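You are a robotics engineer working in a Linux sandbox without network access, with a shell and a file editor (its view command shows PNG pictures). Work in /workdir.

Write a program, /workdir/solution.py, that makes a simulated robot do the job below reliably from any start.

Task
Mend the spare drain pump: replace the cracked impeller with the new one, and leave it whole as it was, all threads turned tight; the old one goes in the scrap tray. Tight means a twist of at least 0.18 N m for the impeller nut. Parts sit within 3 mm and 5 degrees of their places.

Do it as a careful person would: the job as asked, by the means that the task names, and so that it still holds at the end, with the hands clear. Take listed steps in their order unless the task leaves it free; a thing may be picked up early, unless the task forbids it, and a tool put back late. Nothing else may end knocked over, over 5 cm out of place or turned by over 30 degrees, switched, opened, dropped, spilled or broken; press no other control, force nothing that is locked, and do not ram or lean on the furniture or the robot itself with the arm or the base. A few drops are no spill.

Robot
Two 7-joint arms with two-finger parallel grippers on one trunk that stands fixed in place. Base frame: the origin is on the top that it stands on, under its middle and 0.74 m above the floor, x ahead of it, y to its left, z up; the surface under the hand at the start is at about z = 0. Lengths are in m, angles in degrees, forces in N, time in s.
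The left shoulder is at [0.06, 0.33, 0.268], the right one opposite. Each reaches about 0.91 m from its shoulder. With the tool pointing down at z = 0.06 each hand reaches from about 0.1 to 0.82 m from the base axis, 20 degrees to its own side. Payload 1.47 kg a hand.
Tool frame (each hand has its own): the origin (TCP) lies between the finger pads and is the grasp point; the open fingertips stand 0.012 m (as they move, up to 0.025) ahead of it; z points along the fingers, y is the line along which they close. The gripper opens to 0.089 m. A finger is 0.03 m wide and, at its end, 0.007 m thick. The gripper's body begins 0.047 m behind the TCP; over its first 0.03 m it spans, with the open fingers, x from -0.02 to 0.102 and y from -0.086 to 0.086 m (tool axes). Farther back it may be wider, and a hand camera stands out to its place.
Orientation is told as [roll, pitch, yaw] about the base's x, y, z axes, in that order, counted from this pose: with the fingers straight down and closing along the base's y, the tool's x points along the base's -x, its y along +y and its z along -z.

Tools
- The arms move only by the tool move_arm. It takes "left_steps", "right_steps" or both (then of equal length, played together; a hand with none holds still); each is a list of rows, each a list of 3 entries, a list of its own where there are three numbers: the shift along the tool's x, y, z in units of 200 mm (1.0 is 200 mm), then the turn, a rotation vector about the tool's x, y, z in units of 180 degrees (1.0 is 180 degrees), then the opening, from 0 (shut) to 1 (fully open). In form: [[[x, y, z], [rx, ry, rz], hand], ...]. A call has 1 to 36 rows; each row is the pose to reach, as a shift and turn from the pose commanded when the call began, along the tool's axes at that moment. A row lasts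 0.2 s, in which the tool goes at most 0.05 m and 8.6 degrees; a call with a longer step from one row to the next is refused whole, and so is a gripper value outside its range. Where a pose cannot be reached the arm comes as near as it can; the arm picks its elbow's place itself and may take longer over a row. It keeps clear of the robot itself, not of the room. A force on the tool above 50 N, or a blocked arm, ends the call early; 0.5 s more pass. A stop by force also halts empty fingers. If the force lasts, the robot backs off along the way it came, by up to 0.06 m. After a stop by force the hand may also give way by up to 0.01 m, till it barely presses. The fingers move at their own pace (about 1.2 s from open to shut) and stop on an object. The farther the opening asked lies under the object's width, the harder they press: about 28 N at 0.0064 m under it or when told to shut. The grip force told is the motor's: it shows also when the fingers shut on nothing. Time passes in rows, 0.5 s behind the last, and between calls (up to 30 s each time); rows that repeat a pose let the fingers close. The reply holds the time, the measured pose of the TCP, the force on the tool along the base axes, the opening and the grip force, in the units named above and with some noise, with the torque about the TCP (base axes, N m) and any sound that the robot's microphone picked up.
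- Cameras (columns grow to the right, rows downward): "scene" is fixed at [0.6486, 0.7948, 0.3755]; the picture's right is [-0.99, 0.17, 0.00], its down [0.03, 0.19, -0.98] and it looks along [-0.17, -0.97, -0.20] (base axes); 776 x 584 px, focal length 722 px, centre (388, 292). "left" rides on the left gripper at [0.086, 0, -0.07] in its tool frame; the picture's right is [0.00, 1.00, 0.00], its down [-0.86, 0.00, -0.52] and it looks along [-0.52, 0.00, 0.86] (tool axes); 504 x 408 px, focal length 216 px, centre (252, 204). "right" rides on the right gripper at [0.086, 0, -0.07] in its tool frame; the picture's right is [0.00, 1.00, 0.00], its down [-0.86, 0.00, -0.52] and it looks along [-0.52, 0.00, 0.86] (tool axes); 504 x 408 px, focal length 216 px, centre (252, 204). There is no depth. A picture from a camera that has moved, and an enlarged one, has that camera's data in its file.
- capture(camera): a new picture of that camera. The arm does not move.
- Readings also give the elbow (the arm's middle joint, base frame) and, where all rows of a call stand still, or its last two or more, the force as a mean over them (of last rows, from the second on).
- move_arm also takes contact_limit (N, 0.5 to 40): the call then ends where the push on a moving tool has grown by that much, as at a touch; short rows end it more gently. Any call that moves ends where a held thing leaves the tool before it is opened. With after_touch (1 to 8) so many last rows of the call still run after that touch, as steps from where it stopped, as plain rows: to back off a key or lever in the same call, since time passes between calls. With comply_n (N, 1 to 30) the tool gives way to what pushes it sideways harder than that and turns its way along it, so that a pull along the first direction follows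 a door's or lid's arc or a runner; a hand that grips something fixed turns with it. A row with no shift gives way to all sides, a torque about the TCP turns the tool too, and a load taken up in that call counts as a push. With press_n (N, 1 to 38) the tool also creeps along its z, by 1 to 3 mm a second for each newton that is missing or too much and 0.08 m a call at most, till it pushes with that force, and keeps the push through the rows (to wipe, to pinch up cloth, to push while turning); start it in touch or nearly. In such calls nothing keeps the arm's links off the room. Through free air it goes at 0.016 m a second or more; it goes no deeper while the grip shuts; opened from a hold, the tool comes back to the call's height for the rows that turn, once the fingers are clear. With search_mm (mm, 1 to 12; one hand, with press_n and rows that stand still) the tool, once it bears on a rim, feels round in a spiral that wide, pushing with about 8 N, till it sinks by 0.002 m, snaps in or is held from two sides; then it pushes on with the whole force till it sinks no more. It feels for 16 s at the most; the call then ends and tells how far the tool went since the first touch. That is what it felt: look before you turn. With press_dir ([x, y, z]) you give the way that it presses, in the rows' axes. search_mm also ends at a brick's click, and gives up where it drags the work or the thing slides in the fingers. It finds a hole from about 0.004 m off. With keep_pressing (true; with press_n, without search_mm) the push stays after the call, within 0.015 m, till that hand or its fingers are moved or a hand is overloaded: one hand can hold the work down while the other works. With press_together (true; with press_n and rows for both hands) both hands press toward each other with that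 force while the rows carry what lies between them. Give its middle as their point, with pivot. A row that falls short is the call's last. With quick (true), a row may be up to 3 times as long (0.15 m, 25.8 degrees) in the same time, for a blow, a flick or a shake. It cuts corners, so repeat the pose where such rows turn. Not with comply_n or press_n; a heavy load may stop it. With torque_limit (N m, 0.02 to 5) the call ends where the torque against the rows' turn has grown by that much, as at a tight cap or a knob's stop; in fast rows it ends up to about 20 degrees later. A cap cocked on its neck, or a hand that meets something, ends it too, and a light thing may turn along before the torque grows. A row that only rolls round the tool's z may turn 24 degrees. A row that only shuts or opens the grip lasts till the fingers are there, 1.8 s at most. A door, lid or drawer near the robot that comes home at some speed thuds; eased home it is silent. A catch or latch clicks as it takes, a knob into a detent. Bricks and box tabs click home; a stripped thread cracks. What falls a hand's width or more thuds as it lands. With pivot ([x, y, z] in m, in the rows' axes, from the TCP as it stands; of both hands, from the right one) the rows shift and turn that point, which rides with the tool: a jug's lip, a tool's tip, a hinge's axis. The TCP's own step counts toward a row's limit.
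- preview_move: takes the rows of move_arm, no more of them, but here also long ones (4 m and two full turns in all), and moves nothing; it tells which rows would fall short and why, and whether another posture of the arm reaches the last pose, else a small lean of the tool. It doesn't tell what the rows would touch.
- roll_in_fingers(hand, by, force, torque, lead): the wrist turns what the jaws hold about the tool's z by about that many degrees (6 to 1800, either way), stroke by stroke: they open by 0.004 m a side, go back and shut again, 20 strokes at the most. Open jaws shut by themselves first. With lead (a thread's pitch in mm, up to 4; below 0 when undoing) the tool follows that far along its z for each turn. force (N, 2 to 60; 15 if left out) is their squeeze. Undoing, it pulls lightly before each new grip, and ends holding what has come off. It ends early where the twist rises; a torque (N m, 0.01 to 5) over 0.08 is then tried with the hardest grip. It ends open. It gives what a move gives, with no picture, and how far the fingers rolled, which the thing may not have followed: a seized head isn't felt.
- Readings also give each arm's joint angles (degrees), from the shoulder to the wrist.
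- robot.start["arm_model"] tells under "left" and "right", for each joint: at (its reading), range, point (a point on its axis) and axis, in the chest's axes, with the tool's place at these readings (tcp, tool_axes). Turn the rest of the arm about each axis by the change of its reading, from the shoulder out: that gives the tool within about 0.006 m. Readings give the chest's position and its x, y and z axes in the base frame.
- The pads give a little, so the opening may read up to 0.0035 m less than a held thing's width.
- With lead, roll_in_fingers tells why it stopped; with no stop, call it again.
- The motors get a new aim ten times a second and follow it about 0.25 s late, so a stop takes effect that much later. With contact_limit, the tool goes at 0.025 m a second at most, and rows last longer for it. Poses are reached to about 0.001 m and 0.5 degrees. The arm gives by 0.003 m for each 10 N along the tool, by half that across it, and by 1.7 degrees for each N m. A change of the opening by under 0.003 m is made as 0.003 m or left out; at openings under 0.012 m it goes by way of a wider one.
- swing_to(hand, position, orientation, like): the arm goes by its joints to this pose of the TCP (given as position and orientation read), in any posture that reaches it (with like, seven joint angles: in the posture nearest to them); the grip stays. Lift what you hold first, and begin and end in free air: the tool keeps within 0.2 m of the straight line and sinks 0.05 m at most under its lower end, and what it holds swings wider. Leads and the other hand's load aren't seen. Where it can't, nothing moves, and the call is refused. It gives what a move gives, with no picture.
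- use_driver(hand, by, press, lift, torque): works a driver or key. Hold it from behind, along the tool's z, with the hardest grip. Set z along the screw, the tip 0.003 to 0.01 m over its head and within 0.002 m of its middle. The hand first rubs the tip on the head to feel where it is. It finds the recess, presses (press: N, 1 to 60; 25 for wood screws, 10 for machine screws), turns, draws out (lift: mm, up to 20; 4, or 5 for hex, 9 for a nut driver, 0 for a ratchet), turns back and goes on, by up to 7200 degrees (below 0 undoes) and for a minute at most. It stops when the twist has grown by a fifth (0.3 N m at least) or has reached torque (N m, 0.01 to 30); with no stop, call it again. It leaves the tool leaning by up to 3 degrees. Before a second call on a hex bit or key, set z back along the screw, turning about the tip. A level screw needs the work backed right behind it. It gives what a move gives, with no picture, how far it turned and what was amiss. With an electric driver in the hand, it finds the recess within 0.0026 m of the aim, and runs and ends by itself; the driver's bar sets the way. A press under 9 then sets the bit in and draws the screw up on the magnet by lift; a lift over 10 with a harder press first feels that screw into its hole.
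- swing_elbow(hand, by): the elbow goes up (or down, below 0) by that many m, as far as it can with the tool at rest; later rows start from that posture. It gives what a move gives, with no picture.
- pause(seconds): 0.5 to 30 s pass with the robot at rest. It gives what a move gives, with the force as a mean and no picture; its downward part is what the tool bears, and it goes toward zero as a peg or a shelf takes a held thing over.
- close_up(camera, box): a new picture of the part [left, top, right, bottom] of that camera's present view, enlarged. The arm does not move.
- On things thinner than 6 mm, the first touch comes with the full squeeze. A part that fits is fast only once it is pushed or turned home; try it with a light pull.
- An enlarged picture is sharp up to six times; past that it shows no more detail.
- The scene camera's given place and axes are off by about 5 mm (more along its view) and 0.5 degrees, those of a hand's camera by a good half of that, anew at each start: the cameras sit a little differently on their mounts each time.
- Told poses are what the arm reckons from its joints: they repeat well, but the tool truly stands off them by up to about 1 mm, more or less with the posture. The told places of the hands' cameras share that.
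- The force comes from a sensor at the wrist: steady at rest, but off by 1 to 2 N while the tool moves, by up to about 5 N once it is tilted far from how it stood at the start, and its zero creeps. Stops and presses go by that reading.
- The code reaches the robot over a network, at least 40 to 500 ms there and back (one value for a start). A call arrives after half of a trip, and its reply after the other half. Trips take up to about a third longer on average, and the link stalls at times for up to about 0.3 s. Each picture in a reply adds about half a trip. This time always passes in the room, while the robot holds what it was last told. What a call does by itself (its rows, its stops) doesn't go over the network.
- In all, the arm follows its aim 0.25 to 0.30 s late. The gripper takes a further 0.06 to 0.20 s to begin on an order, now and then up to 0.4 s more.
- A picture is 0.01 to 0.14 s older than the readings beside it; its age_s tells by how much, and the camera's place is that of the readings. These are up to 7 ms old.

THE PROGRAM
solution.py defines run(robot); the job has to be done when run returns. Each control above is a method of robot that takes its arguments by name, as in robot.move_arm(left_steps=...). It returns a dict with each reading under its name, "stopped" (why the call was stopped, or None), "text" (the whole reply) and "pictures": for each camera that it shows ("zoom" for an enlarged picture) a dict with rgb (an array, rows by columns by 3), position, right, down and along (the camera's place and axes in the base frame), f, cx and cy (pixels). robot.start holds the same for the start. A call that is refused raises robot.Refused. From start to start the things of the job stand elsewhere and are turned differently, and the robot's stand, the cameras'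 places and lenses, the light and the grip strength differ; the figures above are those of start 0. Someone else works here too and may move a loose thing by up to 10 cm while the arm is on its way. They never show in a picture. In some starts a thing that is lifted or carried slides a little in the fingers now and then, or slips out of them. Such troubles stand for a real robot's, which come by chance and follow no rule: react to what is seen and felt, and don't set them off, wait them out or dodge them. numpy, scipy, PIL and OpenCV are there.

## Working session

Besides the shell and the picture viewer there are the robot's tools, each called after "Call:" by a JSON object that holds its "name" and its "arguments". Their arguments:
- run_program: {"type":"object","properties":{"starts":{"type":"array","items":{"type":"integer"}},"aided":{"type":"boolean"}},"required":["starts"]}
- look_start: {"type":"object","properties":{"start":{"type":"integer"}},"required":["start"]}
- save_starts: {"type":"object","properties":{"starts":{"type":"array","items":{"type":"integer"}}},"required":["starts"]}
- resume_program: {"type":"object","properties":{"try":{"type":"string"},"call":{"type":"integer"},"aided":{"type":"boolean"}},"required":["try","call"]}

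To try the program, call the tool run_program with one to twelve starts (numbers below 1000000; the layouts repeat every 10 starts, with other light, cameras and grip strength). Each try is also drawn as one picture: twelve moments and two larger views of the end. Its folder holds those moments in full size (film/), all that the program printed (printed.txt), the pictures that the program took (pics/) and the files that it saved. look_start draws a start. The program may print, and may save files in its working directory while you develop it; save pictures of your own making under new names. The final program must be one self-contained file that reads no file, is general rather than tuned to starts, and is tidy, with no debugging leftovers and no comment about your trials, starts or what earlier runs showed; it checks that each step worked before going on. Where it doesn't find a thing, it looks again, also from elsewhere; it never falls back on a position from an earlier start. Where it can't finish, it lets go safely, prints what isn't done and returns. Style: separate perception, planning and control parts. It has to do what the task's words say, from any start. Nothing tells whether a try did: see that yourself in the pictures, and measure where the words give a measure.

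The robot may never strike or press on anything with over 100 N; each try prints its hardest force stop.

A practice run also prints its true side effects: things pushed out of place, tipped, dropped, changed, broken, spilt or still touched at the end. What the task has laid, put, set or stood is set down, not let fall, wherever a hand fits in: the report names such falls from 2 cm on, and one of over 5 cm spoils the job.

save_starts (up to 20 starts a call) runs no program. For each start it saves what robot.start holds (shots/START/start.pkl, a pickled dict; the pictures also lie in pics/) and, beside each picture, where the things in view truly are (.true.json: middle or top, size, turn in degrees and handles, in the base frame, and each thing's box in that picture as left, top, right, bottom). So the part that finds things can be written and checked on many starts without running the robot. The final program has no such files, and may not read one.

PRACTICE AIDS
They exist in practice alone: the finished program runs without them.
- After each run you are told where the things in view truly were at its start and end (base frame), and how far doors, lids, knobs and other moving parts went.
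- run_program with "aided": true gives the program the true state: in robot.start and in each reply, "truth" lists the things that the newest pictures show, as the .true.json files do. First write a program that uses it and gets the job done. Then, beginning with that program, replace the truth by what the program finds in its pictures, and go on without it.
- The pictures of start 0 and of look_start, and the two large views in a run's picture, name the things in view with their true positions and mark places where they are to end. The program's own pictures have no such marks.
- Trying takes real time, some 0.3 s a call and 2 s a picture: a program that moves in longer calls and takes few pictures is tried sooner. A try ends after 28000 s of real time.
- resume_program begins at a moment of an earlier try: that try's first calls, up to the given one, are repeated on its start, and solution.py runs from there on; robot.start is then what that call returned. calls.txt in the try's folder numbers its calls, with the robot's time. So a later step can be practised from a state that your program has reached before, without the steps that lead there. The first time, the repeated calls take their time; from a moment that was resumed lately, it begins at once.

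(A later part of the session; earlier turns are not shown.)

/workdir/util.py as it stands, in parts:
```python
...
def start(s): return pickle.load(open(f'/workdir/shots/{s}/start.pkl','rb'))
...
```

View /tmp/c41a.png

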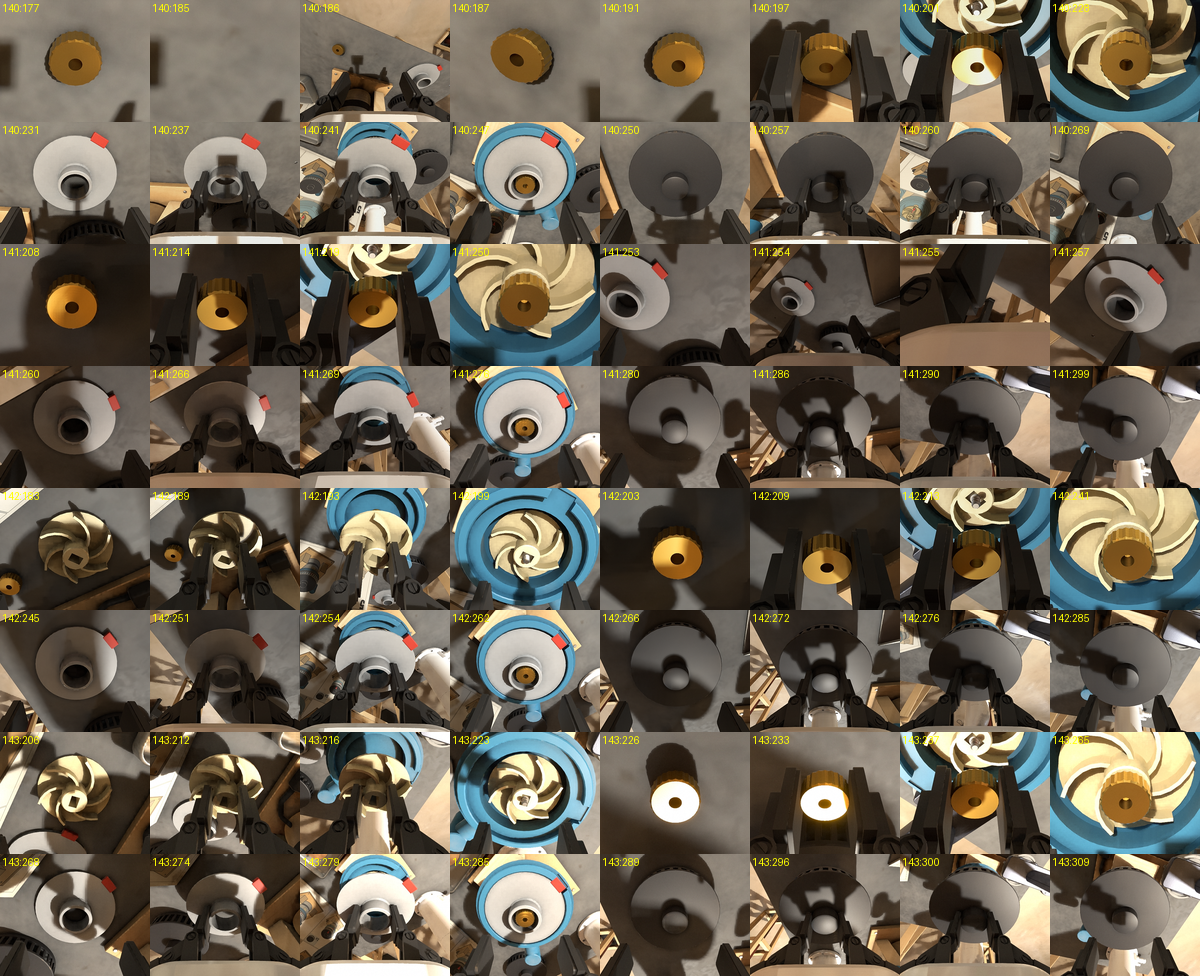

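View /tmp/c41b.png

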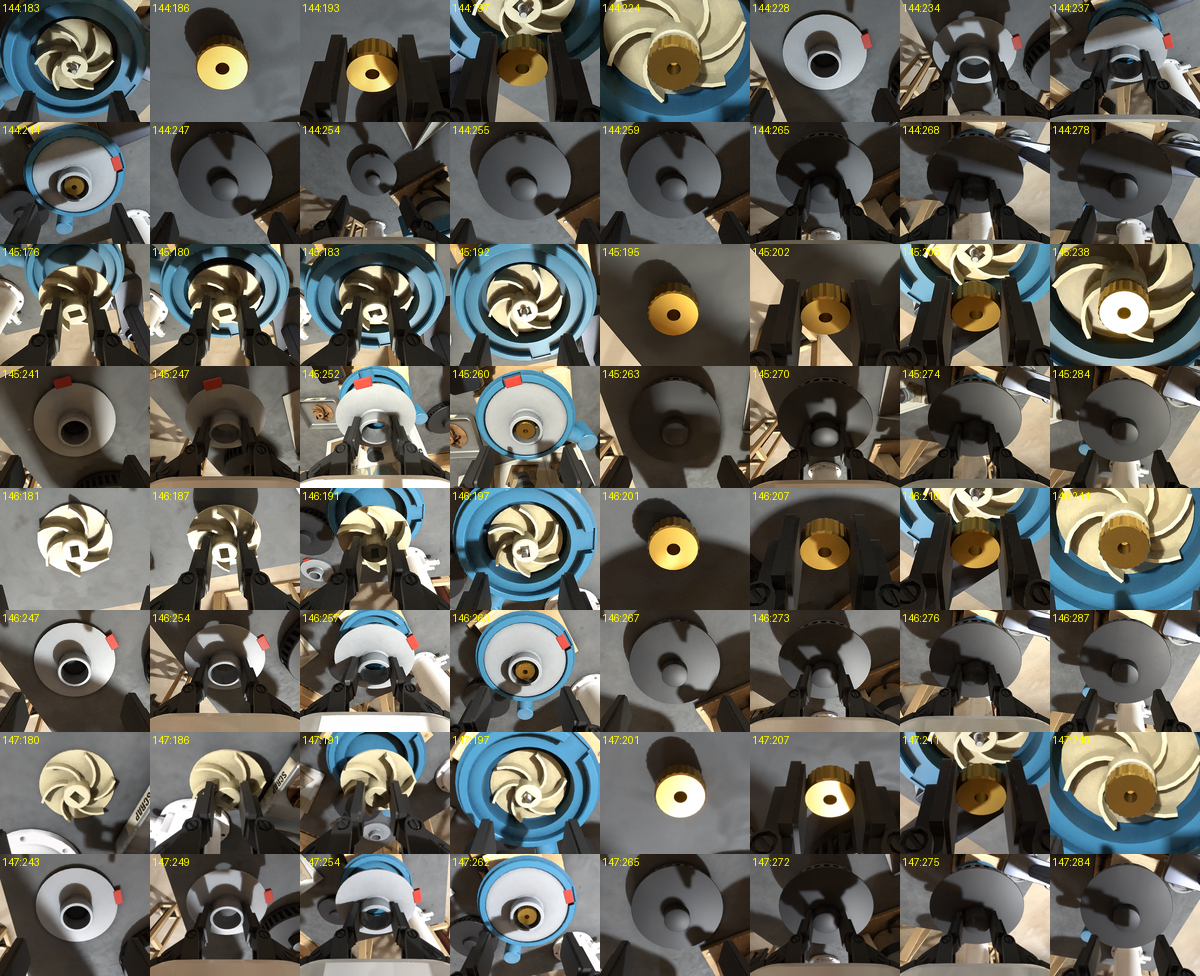

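View /tmp/c41c.png

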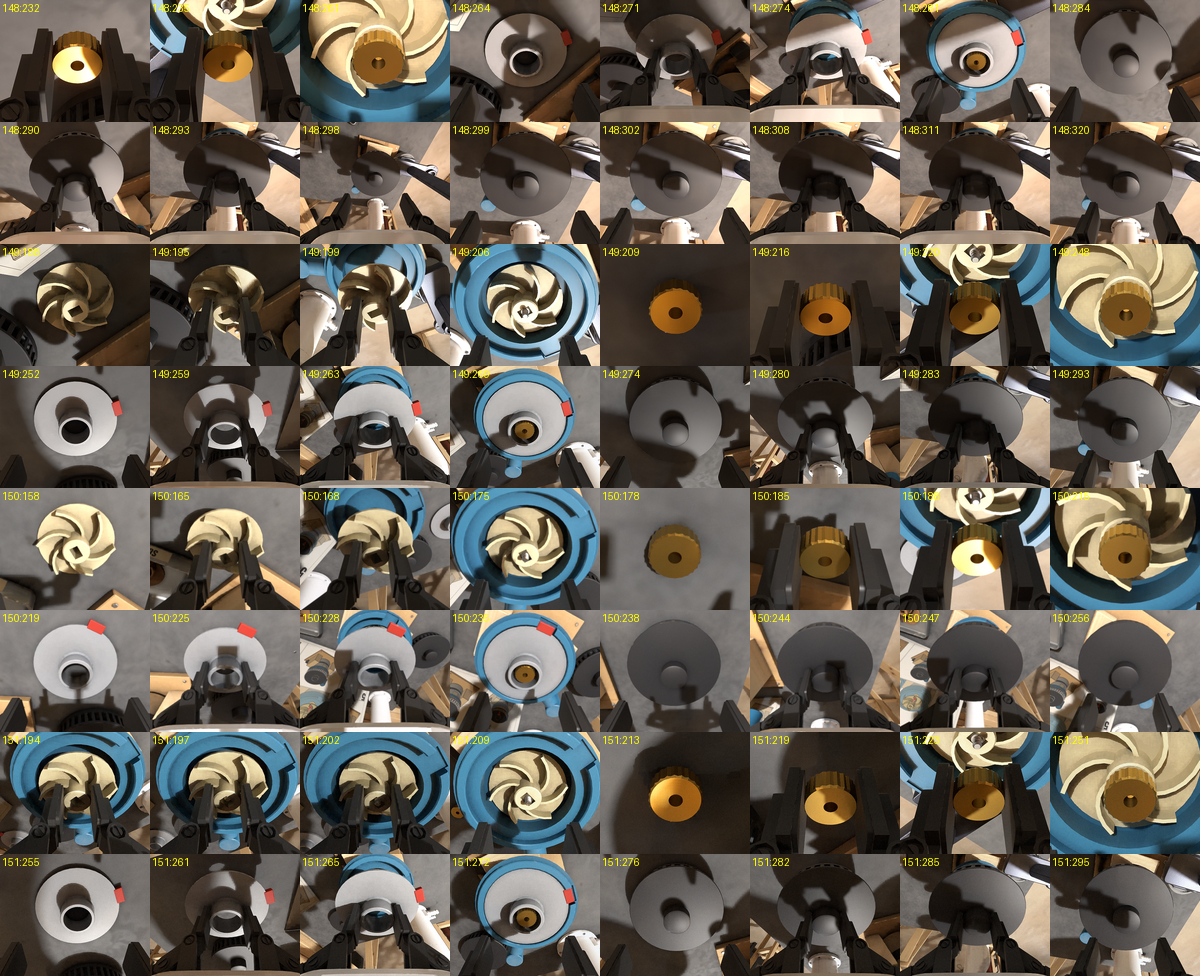

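```bash
cd /workdir; cmp solution.py keep/solution_final.py && cat > solution.py <<'EOF'
def run(robot):
    for line in robot.start["text"].splitlines():
        if not line.startswith(("right", "chest")):
            print(line[:220])
EOF
```

```text
(no output)
```

Call:
{"name": "resume_program", "arguments": {"try": "041_start141", "call": 255}}

```text
start 141: the program ran to its end; ended at 455 s after 0 calls; force stops 1, the hardest at 50 N; side effects: pm strainer is still touched; picture: runs/042_start141/film.png
truly, at the start (base frame, m): new impeller middle [0.05, -0.121, 0.012], turned -70.0 degrees; inlet plate middle [0.126, 0.08, 0.155], turned -90.0 degrees; pump strainer middle [0.13, 0.08, 0.168], turned -90.0 degrees; scrap tray inside top [0.23, -0.119, 0.004], turned -82.0 degrees; drain pump leaflet middle [0.452, -0.12, 0.133], turned -97.0 degrees; scrap tray middle [0.23, -0.119, 0.014], turned -82.0 degrees
truly, at the end (base frame, m): inlet plate middle [0.126, 0.08, 0.155], turned -90.0 degrees; pump strainer middle [0.13, 0.08, 0.168], turned -90.0 degrees; cracked impeller middle [0.229, -0.119, 0.016], turned -46.0 degrees; scrap tray inside top [0.23, -0.119, 0.004], turned -82.0 degrees; scrap tray middle [0.23, -0.119, 0.014], turned -82.0 degrees; drain pump leaflet middle [0.452, -0.12, 0.133], turned -97.0 degrees
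time_s: 454.7
left_position: [0.1303, 0.0795, 0.2048]
left_orientation: [0.0, 0.4, 101.9]
left_wrist_force: [1.4, -7.5, 5.0]
left_ft_torque: [-0.23, 0.03, 0.03]
left_opening: 0.0384
left_finger_force: 28.1
left_joint angles: [60.8, -44.1, 11.9, 156.7, 9.1, 66.7, -12.3]
left_elbow: [-0.031, 0.4708, 0.514]
left joints allow a turn about the tool's z of: [240.0, -250.0]
stops so far: 1, the hardest at 50 N
```

Call:
{"name": "resume_program", "arguments": {"try": "041_start141", "call": 211}}

```text
start 141: the program ran to its end; ended at 387 s after 0 calls; force stops 1, the hardest at 50 N; side effects: pm nut is still touched; picture: runs/043_start141/film.png
truly, at the start (base frame, m): new impeller middle [0.05, -0.121, 0.012], turned -70.0 degrees; inlet plate middle [0.126, 0.08, 0.155], turned -90.0 degrees; pump strainer middle [0.13, 0.08, 0.168], turned -90.0 degrees; scrap tray inside top [0.23, -0.119, 0.004], turned -82.0 degrees; drain pump leaflet middle [0.452, -0.12, 0.133], turned -97.0 degrees; scrap tray middle [0.23, -0.119, 0.014], turned -82.0 degrees
truly, at the end (base frame, m): new impeller middle [0.13, 0.081, 0.137], turned -89.0 degrees; inlet plate middle [0.48, 0.205, 0.013], turned 6.0 degrees; impeller nut middle [0.13, 0.08, 0.157], turned 25.0 degrees; pump strainer middle [0.315, 0.27, 0.024], turned -26.0 degrees; cracked impeller middle [0.229, -0.119, 0.016], turned -46.0 degrees; scrap tray inside top [0.23, -0.119, 0.004], turned -82.0 degrees; scrap tray middle [0.23, -0.119, 0.014], turned -82.0 degrees; drain pump leaflet middle [0.452, -0.12, 0.133], turned -97.0 degrees
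time_s: 387.0
left_position: [0.1302, 0.0801, 0.1775]
left_orientation: [0.1, 0.0, 8.4]
left_wrist_force: [-2.0, 2.4, 0.9]
left_ft_torque: [0.09, 0.01, 0.3]
left_opening: 0.0252
left_finger_force: 28.1
left_joint angles: [104.5, -46.1, -28.3, 159.3, -22.1, 65.1, -77.8]
left_elbow: [0.129, 0.4968, 0.504]
left joints allow a turn about the tool's z of: [140.0, -340.0]
stops so far: 1, the hardest at 50 N
```

Call:
{"name": "resume_program", "arguments": {"try": "041_start141", "call": 158}}

```text
start 141: the program ran to its end; ended at 262 s after 0 calls; force stops 0; side effects: pm impeller is still touched; picture: runs/044_start141/film.png
truly, at the start (base frame, m): new impeller middle [0.05, -0.121, 0.012], turned -70.0 degrees; inlet plate middle [0.126, 0.08, 0.155], turned -90.0 degrees; pump strainer middle [0.13, 0.08, 0.168], turned -90.0 degrees; scrap tray inside top [0.23, -0.119, 0.004], turned -82.0 degrees; drain pump leaflet middle [0.452, -0.12, 0.133], turned -97.0 degrees; scrap tray middle [0.23, -0.119, 0.014], turned -82.0 degrees
truly, at the end (base frame, m): new impeller middle [0.13, 0.08, 0.203], turned -90.0 degrees; inlet plate middle [0.48, 0.205, 0.013], turned 6.0 degrees; impeller nut middle [0.3, 0.09, 0.008], turned -59.0 degrees; pump strainer middle [0.315, 0.27, 0.024], turned -26.0 degrees; cracked impeller middle [0.229, -0.119, 0.016], turned -46.0 degrees; scrap tray inside top [0.23, -0.119, 0.004], turned -82.0 degrees; scrap tray middle [0.23, -0.119, 0.014], turned -82.0 degrees; drain pump leaflet middle [0.452, -0.12, 0.133], turned -97.0 degrees
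1.96 times; it has an f, cx and cy of its own
```

Call:
{"name": "resume_program", "arguments": {"try": "041_start141", "call": 68}}

```text
start 141: the program ran to its end; ended at 92 s after 0 calls; force stops 0; side effects: pm plate is still touched; picture: runs/045_start141/film.png
truly, at the start (base frame, m): new impeller middle [0.05, -0.121, 0.012], turned -70.0 degrees; inlet plate middle [0.126, 0.08, 0.155], turned -90.0 degrees; pump strainer middle [0.13, 0.08, 0.168], turned -90.0 degrees; scrap tray inside top [0.23, -0.119, 0.004], turned -82.0 degrees; drain pump leaflet middle [0.452, -0.12, 0.133], turned -97.0 degrees; scrap tray middle [0.23, -0.119, 0.014], turned -82.0 degrees
truly, at the end (base frame, m): new impeller middle [0.05, -0.121, 0.012], turned -70.0 degrees; inlet plate middle [0.126, 0.081, 0.194], turned -93.0 degrees; impeller nut middle [0.13, 0.08, 0.157], turned -90.0 degrees; pump strainer middle [0.315, 0.27, 0.024], turned -26.0 degrees; cracked impeller middle [0.13, 0.08, 0.137], turned -90.0 degrees; scrap tray inside top [0.23, -0.119, 0.004], turned -82.0 degrees; scrap tray middle [0.23, -0.119, 0.014], turned -82.0 degrees; drain pump leaflet middle [0.452, -0.12, 0.133], turned -97.0 degrees
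time_s: 91.5
left_position: [0.1304, 0.0802, 0.2141]
left_orientation: [-0.1, -0.1, 65.6]
left_wrist_force: [0.1, -0.2, -1.0]
left_ft_torque: [0.03, 0.01, -0.01]
left_opening: 0.0437
left_finger_force: 26.8
left_joint angles: [70.1, -43.5, 3.7, 155.3, 2.6, 68.1, -42.6]
left_elbow: [0.001, 0.4828, 0.517]
left joints allow a turn about the tool's z of: [200.0, -290.0]
```

Call:
{"name": "resume_program", "arguments": {"try": "041_start141", "call": 171}}

```text
start 141: the program ran to its end; ended at 281 s after 0 calls; force stops 0; side effects: pm impeller is still touched; picture: runs/046_start141/film.png
truly, at the start (base frame, m): new impeller middle [0.05, -0.121, 0.012], turned -70.0 degrees; inlet plate middle [0.126, 0.08, 0.155], turned -90.0 degrees; pump strainer middle [0.13, 0.08, 0.168], turned -90.0 degrees; scrap tray inside top [0.23, -0.119, 0.004], turned -82.0 degrees; drain pump leaflet middle [0.452, -0.12, 0.133], turned -97.0 degrees; scrap tray middle [0.23, -0.119, 0.014], turned -82.0 degrees
truly, at the end (base frame, m): new impeller middle [0.13, 0.08, 0.137], turned -89.0 degrees; inlet plate middle [0.48, 0.205, 0.013], turned 6.0 degrees; impeller nut middle [0.3, 0.09, 0.008], turned -59.0 degrees; pump strainer middle [0.315, 0.27, 0.024], turned -26.0 degrees; cracked impeller middle [0.229, -0.119, 0.016], turned -46.0 degrees; scrap tray inside top [0.23, -0.119, 0.004], turned -82.0 degrees; scrap tray middle [0.23, -0.119, 0.014], turned -82.0 degrees; drain pump leaflet middle [0.452, -0.12, 0.133], turned -97.0 degrees
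time_s: 280.5
left_position: [0.1298, 0.0803, 0.1663]
left_orientation: [-0.4, 0.2, 48.2]
left_wrist_force: [-1.1, -2.5, 1.8]
left_ft_torque: [-0.05, -0.01, -0.01]
left_opening: 0.0264
left_finger_force: 28.1
left_joint angles: [63.9, -41.4, 10.5, 162.0, 8.1, 58.7, -64.2]
left_elbow: [-0.017, 0.4648, 0.522]
left joints allow a turn about the tool's z of: [180.0, -300.0]
```

Call:
{"name": "resume_program", "arguments": {"try": "041_start141", "call": 192}}

```text
start 141: the program ran to its end; ended at 322 s after 0 calls; force stops 1, the hardest at 50 N; side effects: pm nut is still touched; picture: runs/047_start141/film.png
truly, at the start (base frame, m): new impeller middle [0.05, -0.121, 0.012], turned -70.0 degrees; inlet plate middle [0.126, 0.08, 0.155], turned -90.0 degrees; pump strainer middle [0.13, 0.08, 0.168], turned -90.0 degrees; scrap tray inside top [0.23, -0.119, 0.004], turned -82.0 degrees; drain pump leaflet middle [0.452, -0.12, 0.133], turned -97.0 degrees; scrap tray middle [0.23, -0.119, 0.014], turned -82.0 degrees
truly, at the end (base frame, m): new impeller middle [0.13, 0.081, 0.137], turned -89.0 degrees; inlet plate middle [0.48, 0.205, 0.013], turned 6.0 degrees; pump strainer middle [0.315, 0.27, 0.024], turned -26.0 degrees; cracked impeller middle [0.229, -0.119, 0.016], turned -46.0 degrees; scrap tray inside top [0.23, -0.119, 0.004], turned -82.0 degrees; scrap tray middle [0.23, -0.119, 0.014], turned -82.0 degrees; drain pump leaflet middle [0.452, -0.12, 0.133], turned -97.0 degrees
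time_s: 321.9
left_position: [0.1299, 0.0801, 0.1792]
left_orientation: [0.0, -0.2, -14.3]
left_wrist_force: [0.2, 1.8, 3.6]
left_ft_torque: [0.06, -0.03, 0.02]
left_opening: 0.0252
left_finger_force: 28.1
left_joint angles: [112.3, -49.8, -34.7, 158.7, -28.1, 68.1, -94.9]
left_elbow: [0.162, 0.4998, 0.49]
left joints allow a turn about the tool's z of: [120.0, -360.0]
stops so far: 1, the hardest at 50 N
```

Call:
{"name": "resume_program", "arguments": {"try": "041_start141", "call": 188}}

```text
start 141: the program ran to its end; ended at 305 s after 0 calls; force stops 0; side effects: pm nut is still touched; picture: runs/048_start141/film.png
truly, at the start (base frame, m): new impeller middle [0.05, -0.121, 0.012], turned -70.0 degrees; inlet plate middle [0.126, 0.08, 0.155], turned -90.0 degrees; pump strainer middle [0.13, 0.08, 0.168], turned -90.0 degrees; scrap tray inside top [0.23, -0.119, 0.004], turned -82.0 degrees; drain pump leaflet middle [0.452, -0.12, 0.133], turned -97.0 degrees; scrap tray middle [0.23, -0.119, 0.014], turned -82.0 degrees
truly, at the end (base frame, m): new impeller middle [0.13, 0.081, 0.137], turned -89.0 degrees; inlet plate middle [0.48, 0.205, 0.013], turned 6.0 degrees; impeller nut middle [0.13, 0.08, 0.163], turned 31.0 degrees; pump strainer middle [0.315, 0.27, 0.024], turned -26.0 degrees; cracked impeller middle [0.229, -0.119, 0.016], turned -46.0 degrees; scrap tray inside top [0.23, -0.119, 0.004], turned -82.0 degrees; scrap tray middle [0.23, -0.119, 0.014], turned -82.0 degrees; drain pump leaflet middle [0.452, -0.12, 0.133], turned -97.0 degrees
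time_s: 304.9
left_position: [0.1301, 0.0801, 0.1846]
left_orientation: [-0.1, 0.2, -134.0]
left_wrist_force: [0.0, 0.6, 0.0]
left_ft_torque: [0.03, 0.06, -0.01]
left_opening: 0.0252
left_finger_force: 28.1
left_joint angles: [58.1, -43.0, 15.3, 159.0, 11.4, 63.5, 110.3]
left_elbow: [-0.038, 0.4608, 0.517]
left joints allow a turn about the tool's z of: [360.0, -120.0]
stopped in row 8 (left hand): the force on the tool changed by as much as was asked; the commanded pose now lies on the row's line, as far along as the tool got
```

Call:
{"name": "resume_program", "arguments": {"try": "041_start141", "call": 189}}

```text
start 141: the program ran to its end; ended at 306 s after 0 calls; force stops 0; side effects: pm nut is still touched; picture: runs/049_start141/film.png
truly, at the start (base frame, m): new impeller middle [0.05, -0.121, 0.012], turned -70.0 degrees; inlet plate middle [0.126, 0.08, 0.155], turned -90.0 degrees; pump strainer middle [0.13, 0.08, 0.168], turned -90.0 degrees; scrap tray inside top [0.23, -0.119, 0.004], turned -82.0 degrees; drain pump leaflet middle [0.452, -0.12, 0.133], turned -97.0 degrees; scrap tray middle [0.23, -0.119, 0.014], turned -82.0 degrees
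truly, at the end (base frame, m): new impeller middle [0.13, 0.081, 0.137], turned -89.0 degrees; inlet plate middle [0.48, 0.205, 0.013], turned 6.0 degrees; impeller nut middle [0.13, 0.08, 0.163], turned 23.0 degrees; pump strainer middle [0.315, 0.27, 0.024], turned -26.0 degrees; cracked impeller middle [0.229, -0.119, 0.016], turned -46.0 degrees; scrap tray inside top [0.23, -0.119, 0.004], turned -82.0 degrees; scrap tray middle [0.23, -0.119, 0.014], turned -82.0 degrees; drain pump leaflet middle [0.452, -0.12, 0.133], turned -97.0 degrees
time_s: 306.2
left_position: [0.1302, 0.0802, 0.1845]
left_orientation: [0.0, -0.2, -142.0]
left_wrist_force: [-0.5, 0.5, 0.4]
left_ft_torque: [0.02, -0.01, -0.03]
left_opening: 0.0252
left_finger_force: 28.1
left_joint angles: [59.7, -43.0, 13.6, 159.3, 10.5, 63.2, 102.9]
left_elbow: [-0.033, 0.4638, 0.517]
left joints allow a turn about the tool's z of: [350.0, -130.0]
stopped in row 3 (left hand): the torque grew by the amount asked; the commanded pose is now the measured one
```

Call:
{"name": "resume_program", "arguments": {"try": "041_start141", "call": 191}}

```text
start 141: the program ran to its end; ended at 311 s after 0 calls; force stops 0; side effects: none; picture: runs/050_start141/film.png
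truly, at the start (base frame, m): new impeller middle [0.05, -0.121, 0.012], turned -70.0 degrees; inlet plate middle [0.126, 0.08, 0.155], turned -90.0 degrees; pump strainer middle [0.13, 0.08, 0.168], turned -90.0 degrees; scrap tray inside top [0.23, -0.119, 0.004], turned -82.0 degrees; drain pump leaflet middle [0.452, -0.12, 0.133], turned -97.0 degrees; scrap tray middle [0.23, -0.119, 0.014], turned -82.0 degrees
truly, at the end (base frame, m): new impeller middle [0.13, 0.081, 0.137], turned -89.0 degrees; inlet plate middle [0.48, 0.205, 0.013], turned 6.0 degrees; impeller nut middle [0.13, 0.08, 0.163], turned 23.0 degrees; pump strainer middle [0.315, 0.27, 0.024], turned -26.0 degrees; cracked impeller middle [0.229, -0.119, 0.016], turned -46.0 degrees; scrap tray inside top [0.23, -0.119, 0.004], turned -82.0 degrees; scrap tray middle [0.23, -0.119, 0.014], turned -82.0 degrees; drain pump leaflet middle [0.452, -0.12, 0.133], turned -97.0 degrees
time_s: 310.6
left_position: [0.1309, 0.0816, 0.1815]
left_orientation: [0.1, 0.1, -7.5]
left_wrist_force: [-0.1, 0.1, 0.0]
left_ft_torque: [-0.02, -0.01, -0.01]
left_opening: 0.0352
left_finger_force: 0.1
left_joint angles: [-27.2, -115.7, 47.9, 150.1, 65.2, 132.7, 175.4]
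left_elbow: [-0.171, 0.1678, 0.173]
left hand out of reach, approached as far as the arm can: row 9 (row 9: joint 2, 7 at its end (1 is at the shoulder); short by 0.001 m and 18.0 degrees)
left joints allow a turn about the tool's z of: [360.0, 0.0]
```

```bash
cd /workdir; cp keep/solution_final.py solution.py; md5sum solution.py
```

```text
98a6e2c83f9e4991b7473fa01d0d41de  solution.py
```

Call:
{"name": "run_program", "arguments": {"starts": [2360,4571,8812,10453,27184,31415,56026,77777,90218,123459,500003,987656], "aided": false}}

```text
start 2360: the program ran to its end; ended at 452 s after 220 calls; force stops 0; side effects: none; picture: runs/051_start2360/film.png
truly, at the start (base frame, m): new impeller middle [0.531, 0.046, 0.012], turned -113.0 degrees; inlet plate middle [0.424, -0.13, 0.155], turned 90.0 degrees; pump strainer middle [0.42, -0.13, 0.168], turned 90.0 degrees; scrap tray inside top [0.374, 0.104, 0.004], turned 99.0 degrees; drain pump leaflet middle [0.177, 0.009, 0.133], turned 90.0 degrees; scrap tray middle [0.374, 0.104, 0.014], turned 99.0 degrees
truly, at the end (base frame, m): new impeller middle [0.42, -0.131, 0.137], turned -90.0 degrees; inlet plate middle [0.424, -0.131, 0.155], turned 90.0 degrees; pump strainer middle [0.42, -0.13, 0.168], turned 91.0 degrees; cracked impeller middle [0.374, 0.104, 0.016], turned 115.0 degrees; scrap tray inside top [0.374, 0.104, 0.004], turned 99.0 degrees; drain pump leaflet middle [0.177, 0.009, 0.133], turned 90.0 degrees; small green t-shirt middle [0.374, 0.634, 0.002], its own corners (two of the hem, then the upper outer ends) [[0.624, 0.497, 0.002], [0.584, 0.828, 0.002], [0.229, 0.871, 0.003], [0.291, 0.37, 0.003]], the middle of its top edge [0.173, 0.609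, 0.002], 100% lying open
The pump is mended.

start 4571: the program ran to its end; ended at 480 s after 265 calls; force stops 0; side effects: none; picture: runs/051_start4571/film.png
truly, at the start (base frame, m): new impeller middle [0.05, -0.121, 0.012], turned -70.0 degrees; pump strainer middle [0.13, 0.08, 0.168], turned -90.0 degrees; scrap tray inside top [0.23, -0.119, 0.004], turned -82.0 degrees; drain pump leaflet middle [0.452, -0.12, 0.133], turned -97.0 degrees; scrap tray middle [0.23, -0.119, 0.014], turned -82.0 degrees
truly, at the end (base frame, m): pump strainer middle [0.13, 0.08, 0.168], turned -88.0 degrees; cracked impeller middle [0.231, -0.118, 0.016], turned -54.0 degrees; scrap tray inside top [0.23, -0.119, 0.004], turned -82.0 degrees
Trouble: the strainer slipped from the fingers.
The pump is mended.

start 8812: the program ran to its end; ended at 513 s after 242 calls; force stops 0; side effects: none; picture: runs/051_start8812/film.png
truly, at the start (base frame, m): new impeller middle [0.001, -0.127, 0.012], turned -135.0 degrees; pump strainer middle [0.13, 0.08, 0.168], turned -90.0 degrees; scrap tray inside top [0.175, -0.158, 0.004], turned -114.0 degrees; drain pump leaflet middle [0.452, -0.016, 0.133], turned -86.0 degrees
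truly, at the end (base frame, m): new impeller middle [0.13, 0.08, 0.137], turned 89.0 degrees; impeller nut middle [0.13, 0.08, 0.157], turned 34.0 degrees; pump strainer middle [0.13, 0.08, 0.168], turned -88.0 degrees; cracked impeller middle [0.176, -0.158, 0.016], turned -62.0 degrees; scrap tray inside top [0.175, -0.158, 0.004], turned -114.0 degrees
The pump is mended.

start 10453: the program ran to its end; ended at 515 s after 299 calls; force stops 0; side effects: none; picture: runs/051_start10453/film.png
truly, at the start (base frame, m): new impeller middle [0.046, -0.228, 0.012], turned 91.0 degrees; inlet plate middle [0.126, 0.08, 0.155], turned -90.0 degrees; pump strainer middle [0.13, 0.08, 0.168], turned -90.0 degrees; scrap tray inside top [0.201, -0.1, 0.004], turned -89.0 degrees; drain pump leaflet middle [0.438, -0.05, 0.133], turned -101.0 degrees; scrap tray middle [0.201, -0.1, 0.014], turned -89.0 degrees
truly, at the end (base frame, m): inlet plate middle [0.126, 0.08, 0.155], turned -90.0 degrees; pump strainer middle [0.13, 0.08, 0.168], turned -88.0 degrees; cracked impeller middle [0.201, -0.098, 0.016], turned -53.0 degrees; scrap tray inside top [0.201, -0.1, 0.004], turned -89.0 degrees; scrap tray middle [0.201, -0.1, 0.014], turned -89.0 degrees
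Trouble: the inlet plate slipped from the fingers.
The pump is mended.

start 27184: the program ran to its end; ended at 554 s after 263 calls; force stops 0; side effects: none; picture: runs/051_start27184/film.png
truly, at the start (base frame, m): new impeller middle [0.003, -0.203, 0.012], turned 77.0 degrees; inlet plate middle [0.126, 0.03, 0.155], turned -90.0 degrees; pump strainer middle [0.13, 0.03, 0.168], turned -90.0 degrees; scrap tray inside top [0.205, -0.215, 0.004], turned -105.0 degrees; drain pump leaflet middle [0.433, -0.209, 0.133], turned -85.0 degrees
truly, at the end (base frame, m): new impeller middle [0.13, 0.03, 0.137], turned -90.0 degrees; inlet plate middle [0.126, 0.03, 0.155], turned -90.0 degrees; pump strainer middle [0.13, 0.03, 0.168], turned -79.0 degrees; cracked impeller middle [0.205, -0.215, 0.016], turned -87.0 degrees; scrap tray inside top [0.205, -0.215, 0.004], turned -105.0 degrees
Trouble: the strainer slipped from the fingers.
The pump is mended.

start 31415: the program ran to its end; ended at 471 s after 229 calls; force stops 0; side effects: none; picture: runs/051_start31415/film.png
truly, at the start (base frame, m): new impeller middle [0.0, -0.17, 0.012], turned 152.0 degrees; pump strainer middle [0.13, 0.08, 0.168], turned -90.0 degrees; scrap tray inside top [0.192, -0.151, 0.004], turned -102.0 degrees; drain pump leaflet middle [0.424, -0.006, 0.133], turned -83.0 degrees
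truly, at the end (base frame, m): new impeller middle [0.13, 0.08, 0.137], turned -90.0 degrees; impeller nut middle [0.13, 0.08, 0.157], turned 36.0 degrees; pump strainer middle [0.13, 0.08, 0.168], turned -89.0 degrees; cracked impeller middle [0.192, -0.15, 0.016], turned -59.0 degrees; scrap tray inside top [0.192, -0.151, 0.004], turned -102.0 degrees; drain pump leaflet middle [0.424, -0.006, 0.133], turned -83.0 degrees
The pump is mended.

start 56026: the program ran to its end; ended at 441 s after 235 calls; force stops 0; side effects: none; picture: runs/051_start56026/film.png
truly, at the start (base frame, m): new impeller middle [0.012, -0.179, 0.012], turned 174.0 degrees; pump strainer middle [0.13, 0.08, 0.168], turned -90.0 degrees; scrap tray inside top [0.178, -0.15, 0.004], turned -123.0 degrees; drain pump leaflet middle [0.436, -0.176, 0.133], turned -99.0 degrees
truly, at the end (base frame, m): new impeller middle [0.13, 0.08, 0.137], turned 89.0 degrees; impeller nut middle [0.13, 0.08, 0.157], turned -5.0 degrees; pump strainer middle [0.13, 0.08, 0.168], turned -90.0 degrees; cracked impeller middle [0.177, -0.149, 0.016], turned -61.0 degrees; scrap tray inside top [0.178, -0.15, 0.004], turned -123.0 degrees
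The pump is mended.

start 77777: the program ran to its end; ended at 466 s after 321 calls; force stops 0; side effects: none; picture: runs/051_start77777/film.png
truly, at the start (base frame, m): new impeller middle [0.071, -0.195, 0.012], turned -12.0 degrees; inlet plate middle [0.126, 0.08, 0.155], turned -90.0 degrees; pump strainer middle [0.13, 0.08, 0.168], turned -90.0 degrees; scrap tray inside top [0.205, -0.183, 0.004], turned -87.0 degrees; drain pump leaflet middle [0.438, -0.146, 0.133], turned -80.0 degrees
truly, at the end (base frame, m): new impeller middle [0.13, 0.081, 0.137], turned -90.0 degrees; inlet plate middle [0.481, 0.191, 0.013], turned 6.0 degrees; impeller nut middle [0.435, 0.361, 0.008], turned -75.0 degrees; pump strainer middle [0.317, 0.257, 0.024], turned -32.0 degrees; cracked impeller middle [0.205, -0.183, 0.016], turned -60.0 degrees
Trouble: the new impeller slipped from the fingers.
Trouble: the impeller nut slipped from the fingers.
Trouble: no fitting pose is in reach.
Trouble: no fitting pose is in reach.
Trouble: no fitting pose is in reach.
Trouble: no fitting pose is in reach.
Trouble: no fitting pose is in reach.
Trouble: no fitting pose is in reach.
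Trouble: no fitting pose is in reach.
Trouble: no fitting pose is in reach.
Trouble: no fitting pose is in reach.
Not done: tighten the nut; put back the inlet plate; put back the strainer.

start 90218: the program ran to its end; ended at 504 s after 231 calls; force stops 0; side effects: none; picture: runs/051_start90218/film.png
truly, at the start (base frame, m): new impeller middle [0.08, -0.2, 0.012], turned -50.0 degrees; pump strainer middle [0.13, 0.03, 0.168], turned -90.0 degrees; scrap tray inside top [0.257, -0.187, 0.004], turned -121.0 degrees; drain pump leaflet middle [0.476, -0.176, 0.133], turned -93.0 degrees; scrap tray middle [0.257, -0.187, 0.014], turned -121.0 degrees
truly, at the end (base frame, m): new impeller middle [0.13, 0.03, 0.137], turned 90.0 degrees; inlet plate middle [0.126, 0.03, 0.155], turned -89.0 degrees; impeller nut middle [0.13, 0.03, 0.157], turned 31.0 degrees; pump strainer middle [0.13, 0.03, 0.168], turned -91.0 degrees; cracked impeller middle [0.256, -0.186, 0.016], turned -81.0 degrees; scrap tray inside top [0.257, -0.187, 0.004], turned -121.0 degrees
The pump is mended.

start 123459: the program ran to its end; ended at 449 s after 249 calls; force stops 0; side effects: none; picture: runs/051_start123459/film.png
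truly, at the start (base frame, m): new impeller middle [0.002, -0.141, 0.012], turned 121.0 degrees; inlet plate middle [0.126, 0.08, 0.155], turned -90.0 degrees; pump strainer middle [0.13, 0.08, 0.168], turned -90.0 degrees; scrap tray inside top [0.16, -0.189, 0.004], turned -97.0 degrees; drain pump leaflet middle [0.409, -0.08, 0.133], turned -98.0 degrees
truly, at the end (base frame, m): new impeller middle [0.13, 0.081, 0.137], turned 90.0 degrees; inlet plate middle [0.126, 0.081, 0.155], turned -89.0 degrees; pump strainer middle [0.13, 0.08, 0.168], turned -92.0 degrees; cracked impeller middle [0.158, -0.188, 0.016], turned 26.0 degrees; scrap tray inside top [0.16, -0.189, 0.004], turned -97.0 degrees; drain pump leaflet middle [0.409, -0.08, 0.133], turned -98.0 degrees
The pump is mended.

start 500003: the program ran to its end; ended at 459 s after 287 calls; force stops 0; side effects: none; picture: runs/051_start500003/film.png
truly, at the start (base frame, m): new impeller middle [0.046, -0.228, 0.012], turned 91.0 degrees; pump strainer middle [0.13, 0.08, 0.168], turned -90.0 degrees; scrap tray inside top [0.201, -0.1, 0.004], turned -89.0 degrees; drain pump leaflet middle [0.438, -0.05, 0.133], turned -101.0 degrees
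truly, at the end (base frame, m): new impeller middle [0.13, 0.081, 0.137], turned -91.0 degrees; inlet plate middle [0.127, 0.079, 0.155], turned -90.0 degrees; impeller nut middle [0.13, 0.08, 0.157], turned 5.0 degrees; pump strainer middle [0.13, 0.08, 0.168], turned -93.0 degrees; cracked impeller middle [0.202, -0.1, 0.016], turned -57.0 degrees; scrap tray inside top [0.201, -0.1, 0.004], turned -89.0 degrees; scrap tray middle [0.201, -0.1, 0.014], turned -89.0 degrees
The pump is mended.

start 987656: the program ran to its end; ended at 450 s after 249 calls; force stops 0; side effects: none; picture: runs/051_start987656/film.png
truly, at the start (base frame, m): new impeller middle [0.012, -0.179, 0.012], turned 174.0 degrees; pump strainer middle [0.13, 0.08, 0.168], turned -90.0 degrees; scrap tray inside top [0.178, -0.15, 0.004], turned -123.0 degrees; drain pump leaflet middle [0.436, -0.176, 0.133], turned -99.0 degrees
truly, at the end (base frame, m): inlet plate middle [0.126, 0.08, 0.155], turned -90.0 degrees; impeller nut middle [0.13, 0.08, 0.157], turned 32.0 degrees; pump strainer middle [0.13, 0.08, 0.168], turned -89.0 degrees; cracked impeller middle [0.178, -0.149, 0.016], turned -60.0 degrees; scrap tray inside top [0.178, -0.15, 0.004], turned -123.0 degrees
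Trouble: the strainer slipped from the fingers.
The pump is mended.
```

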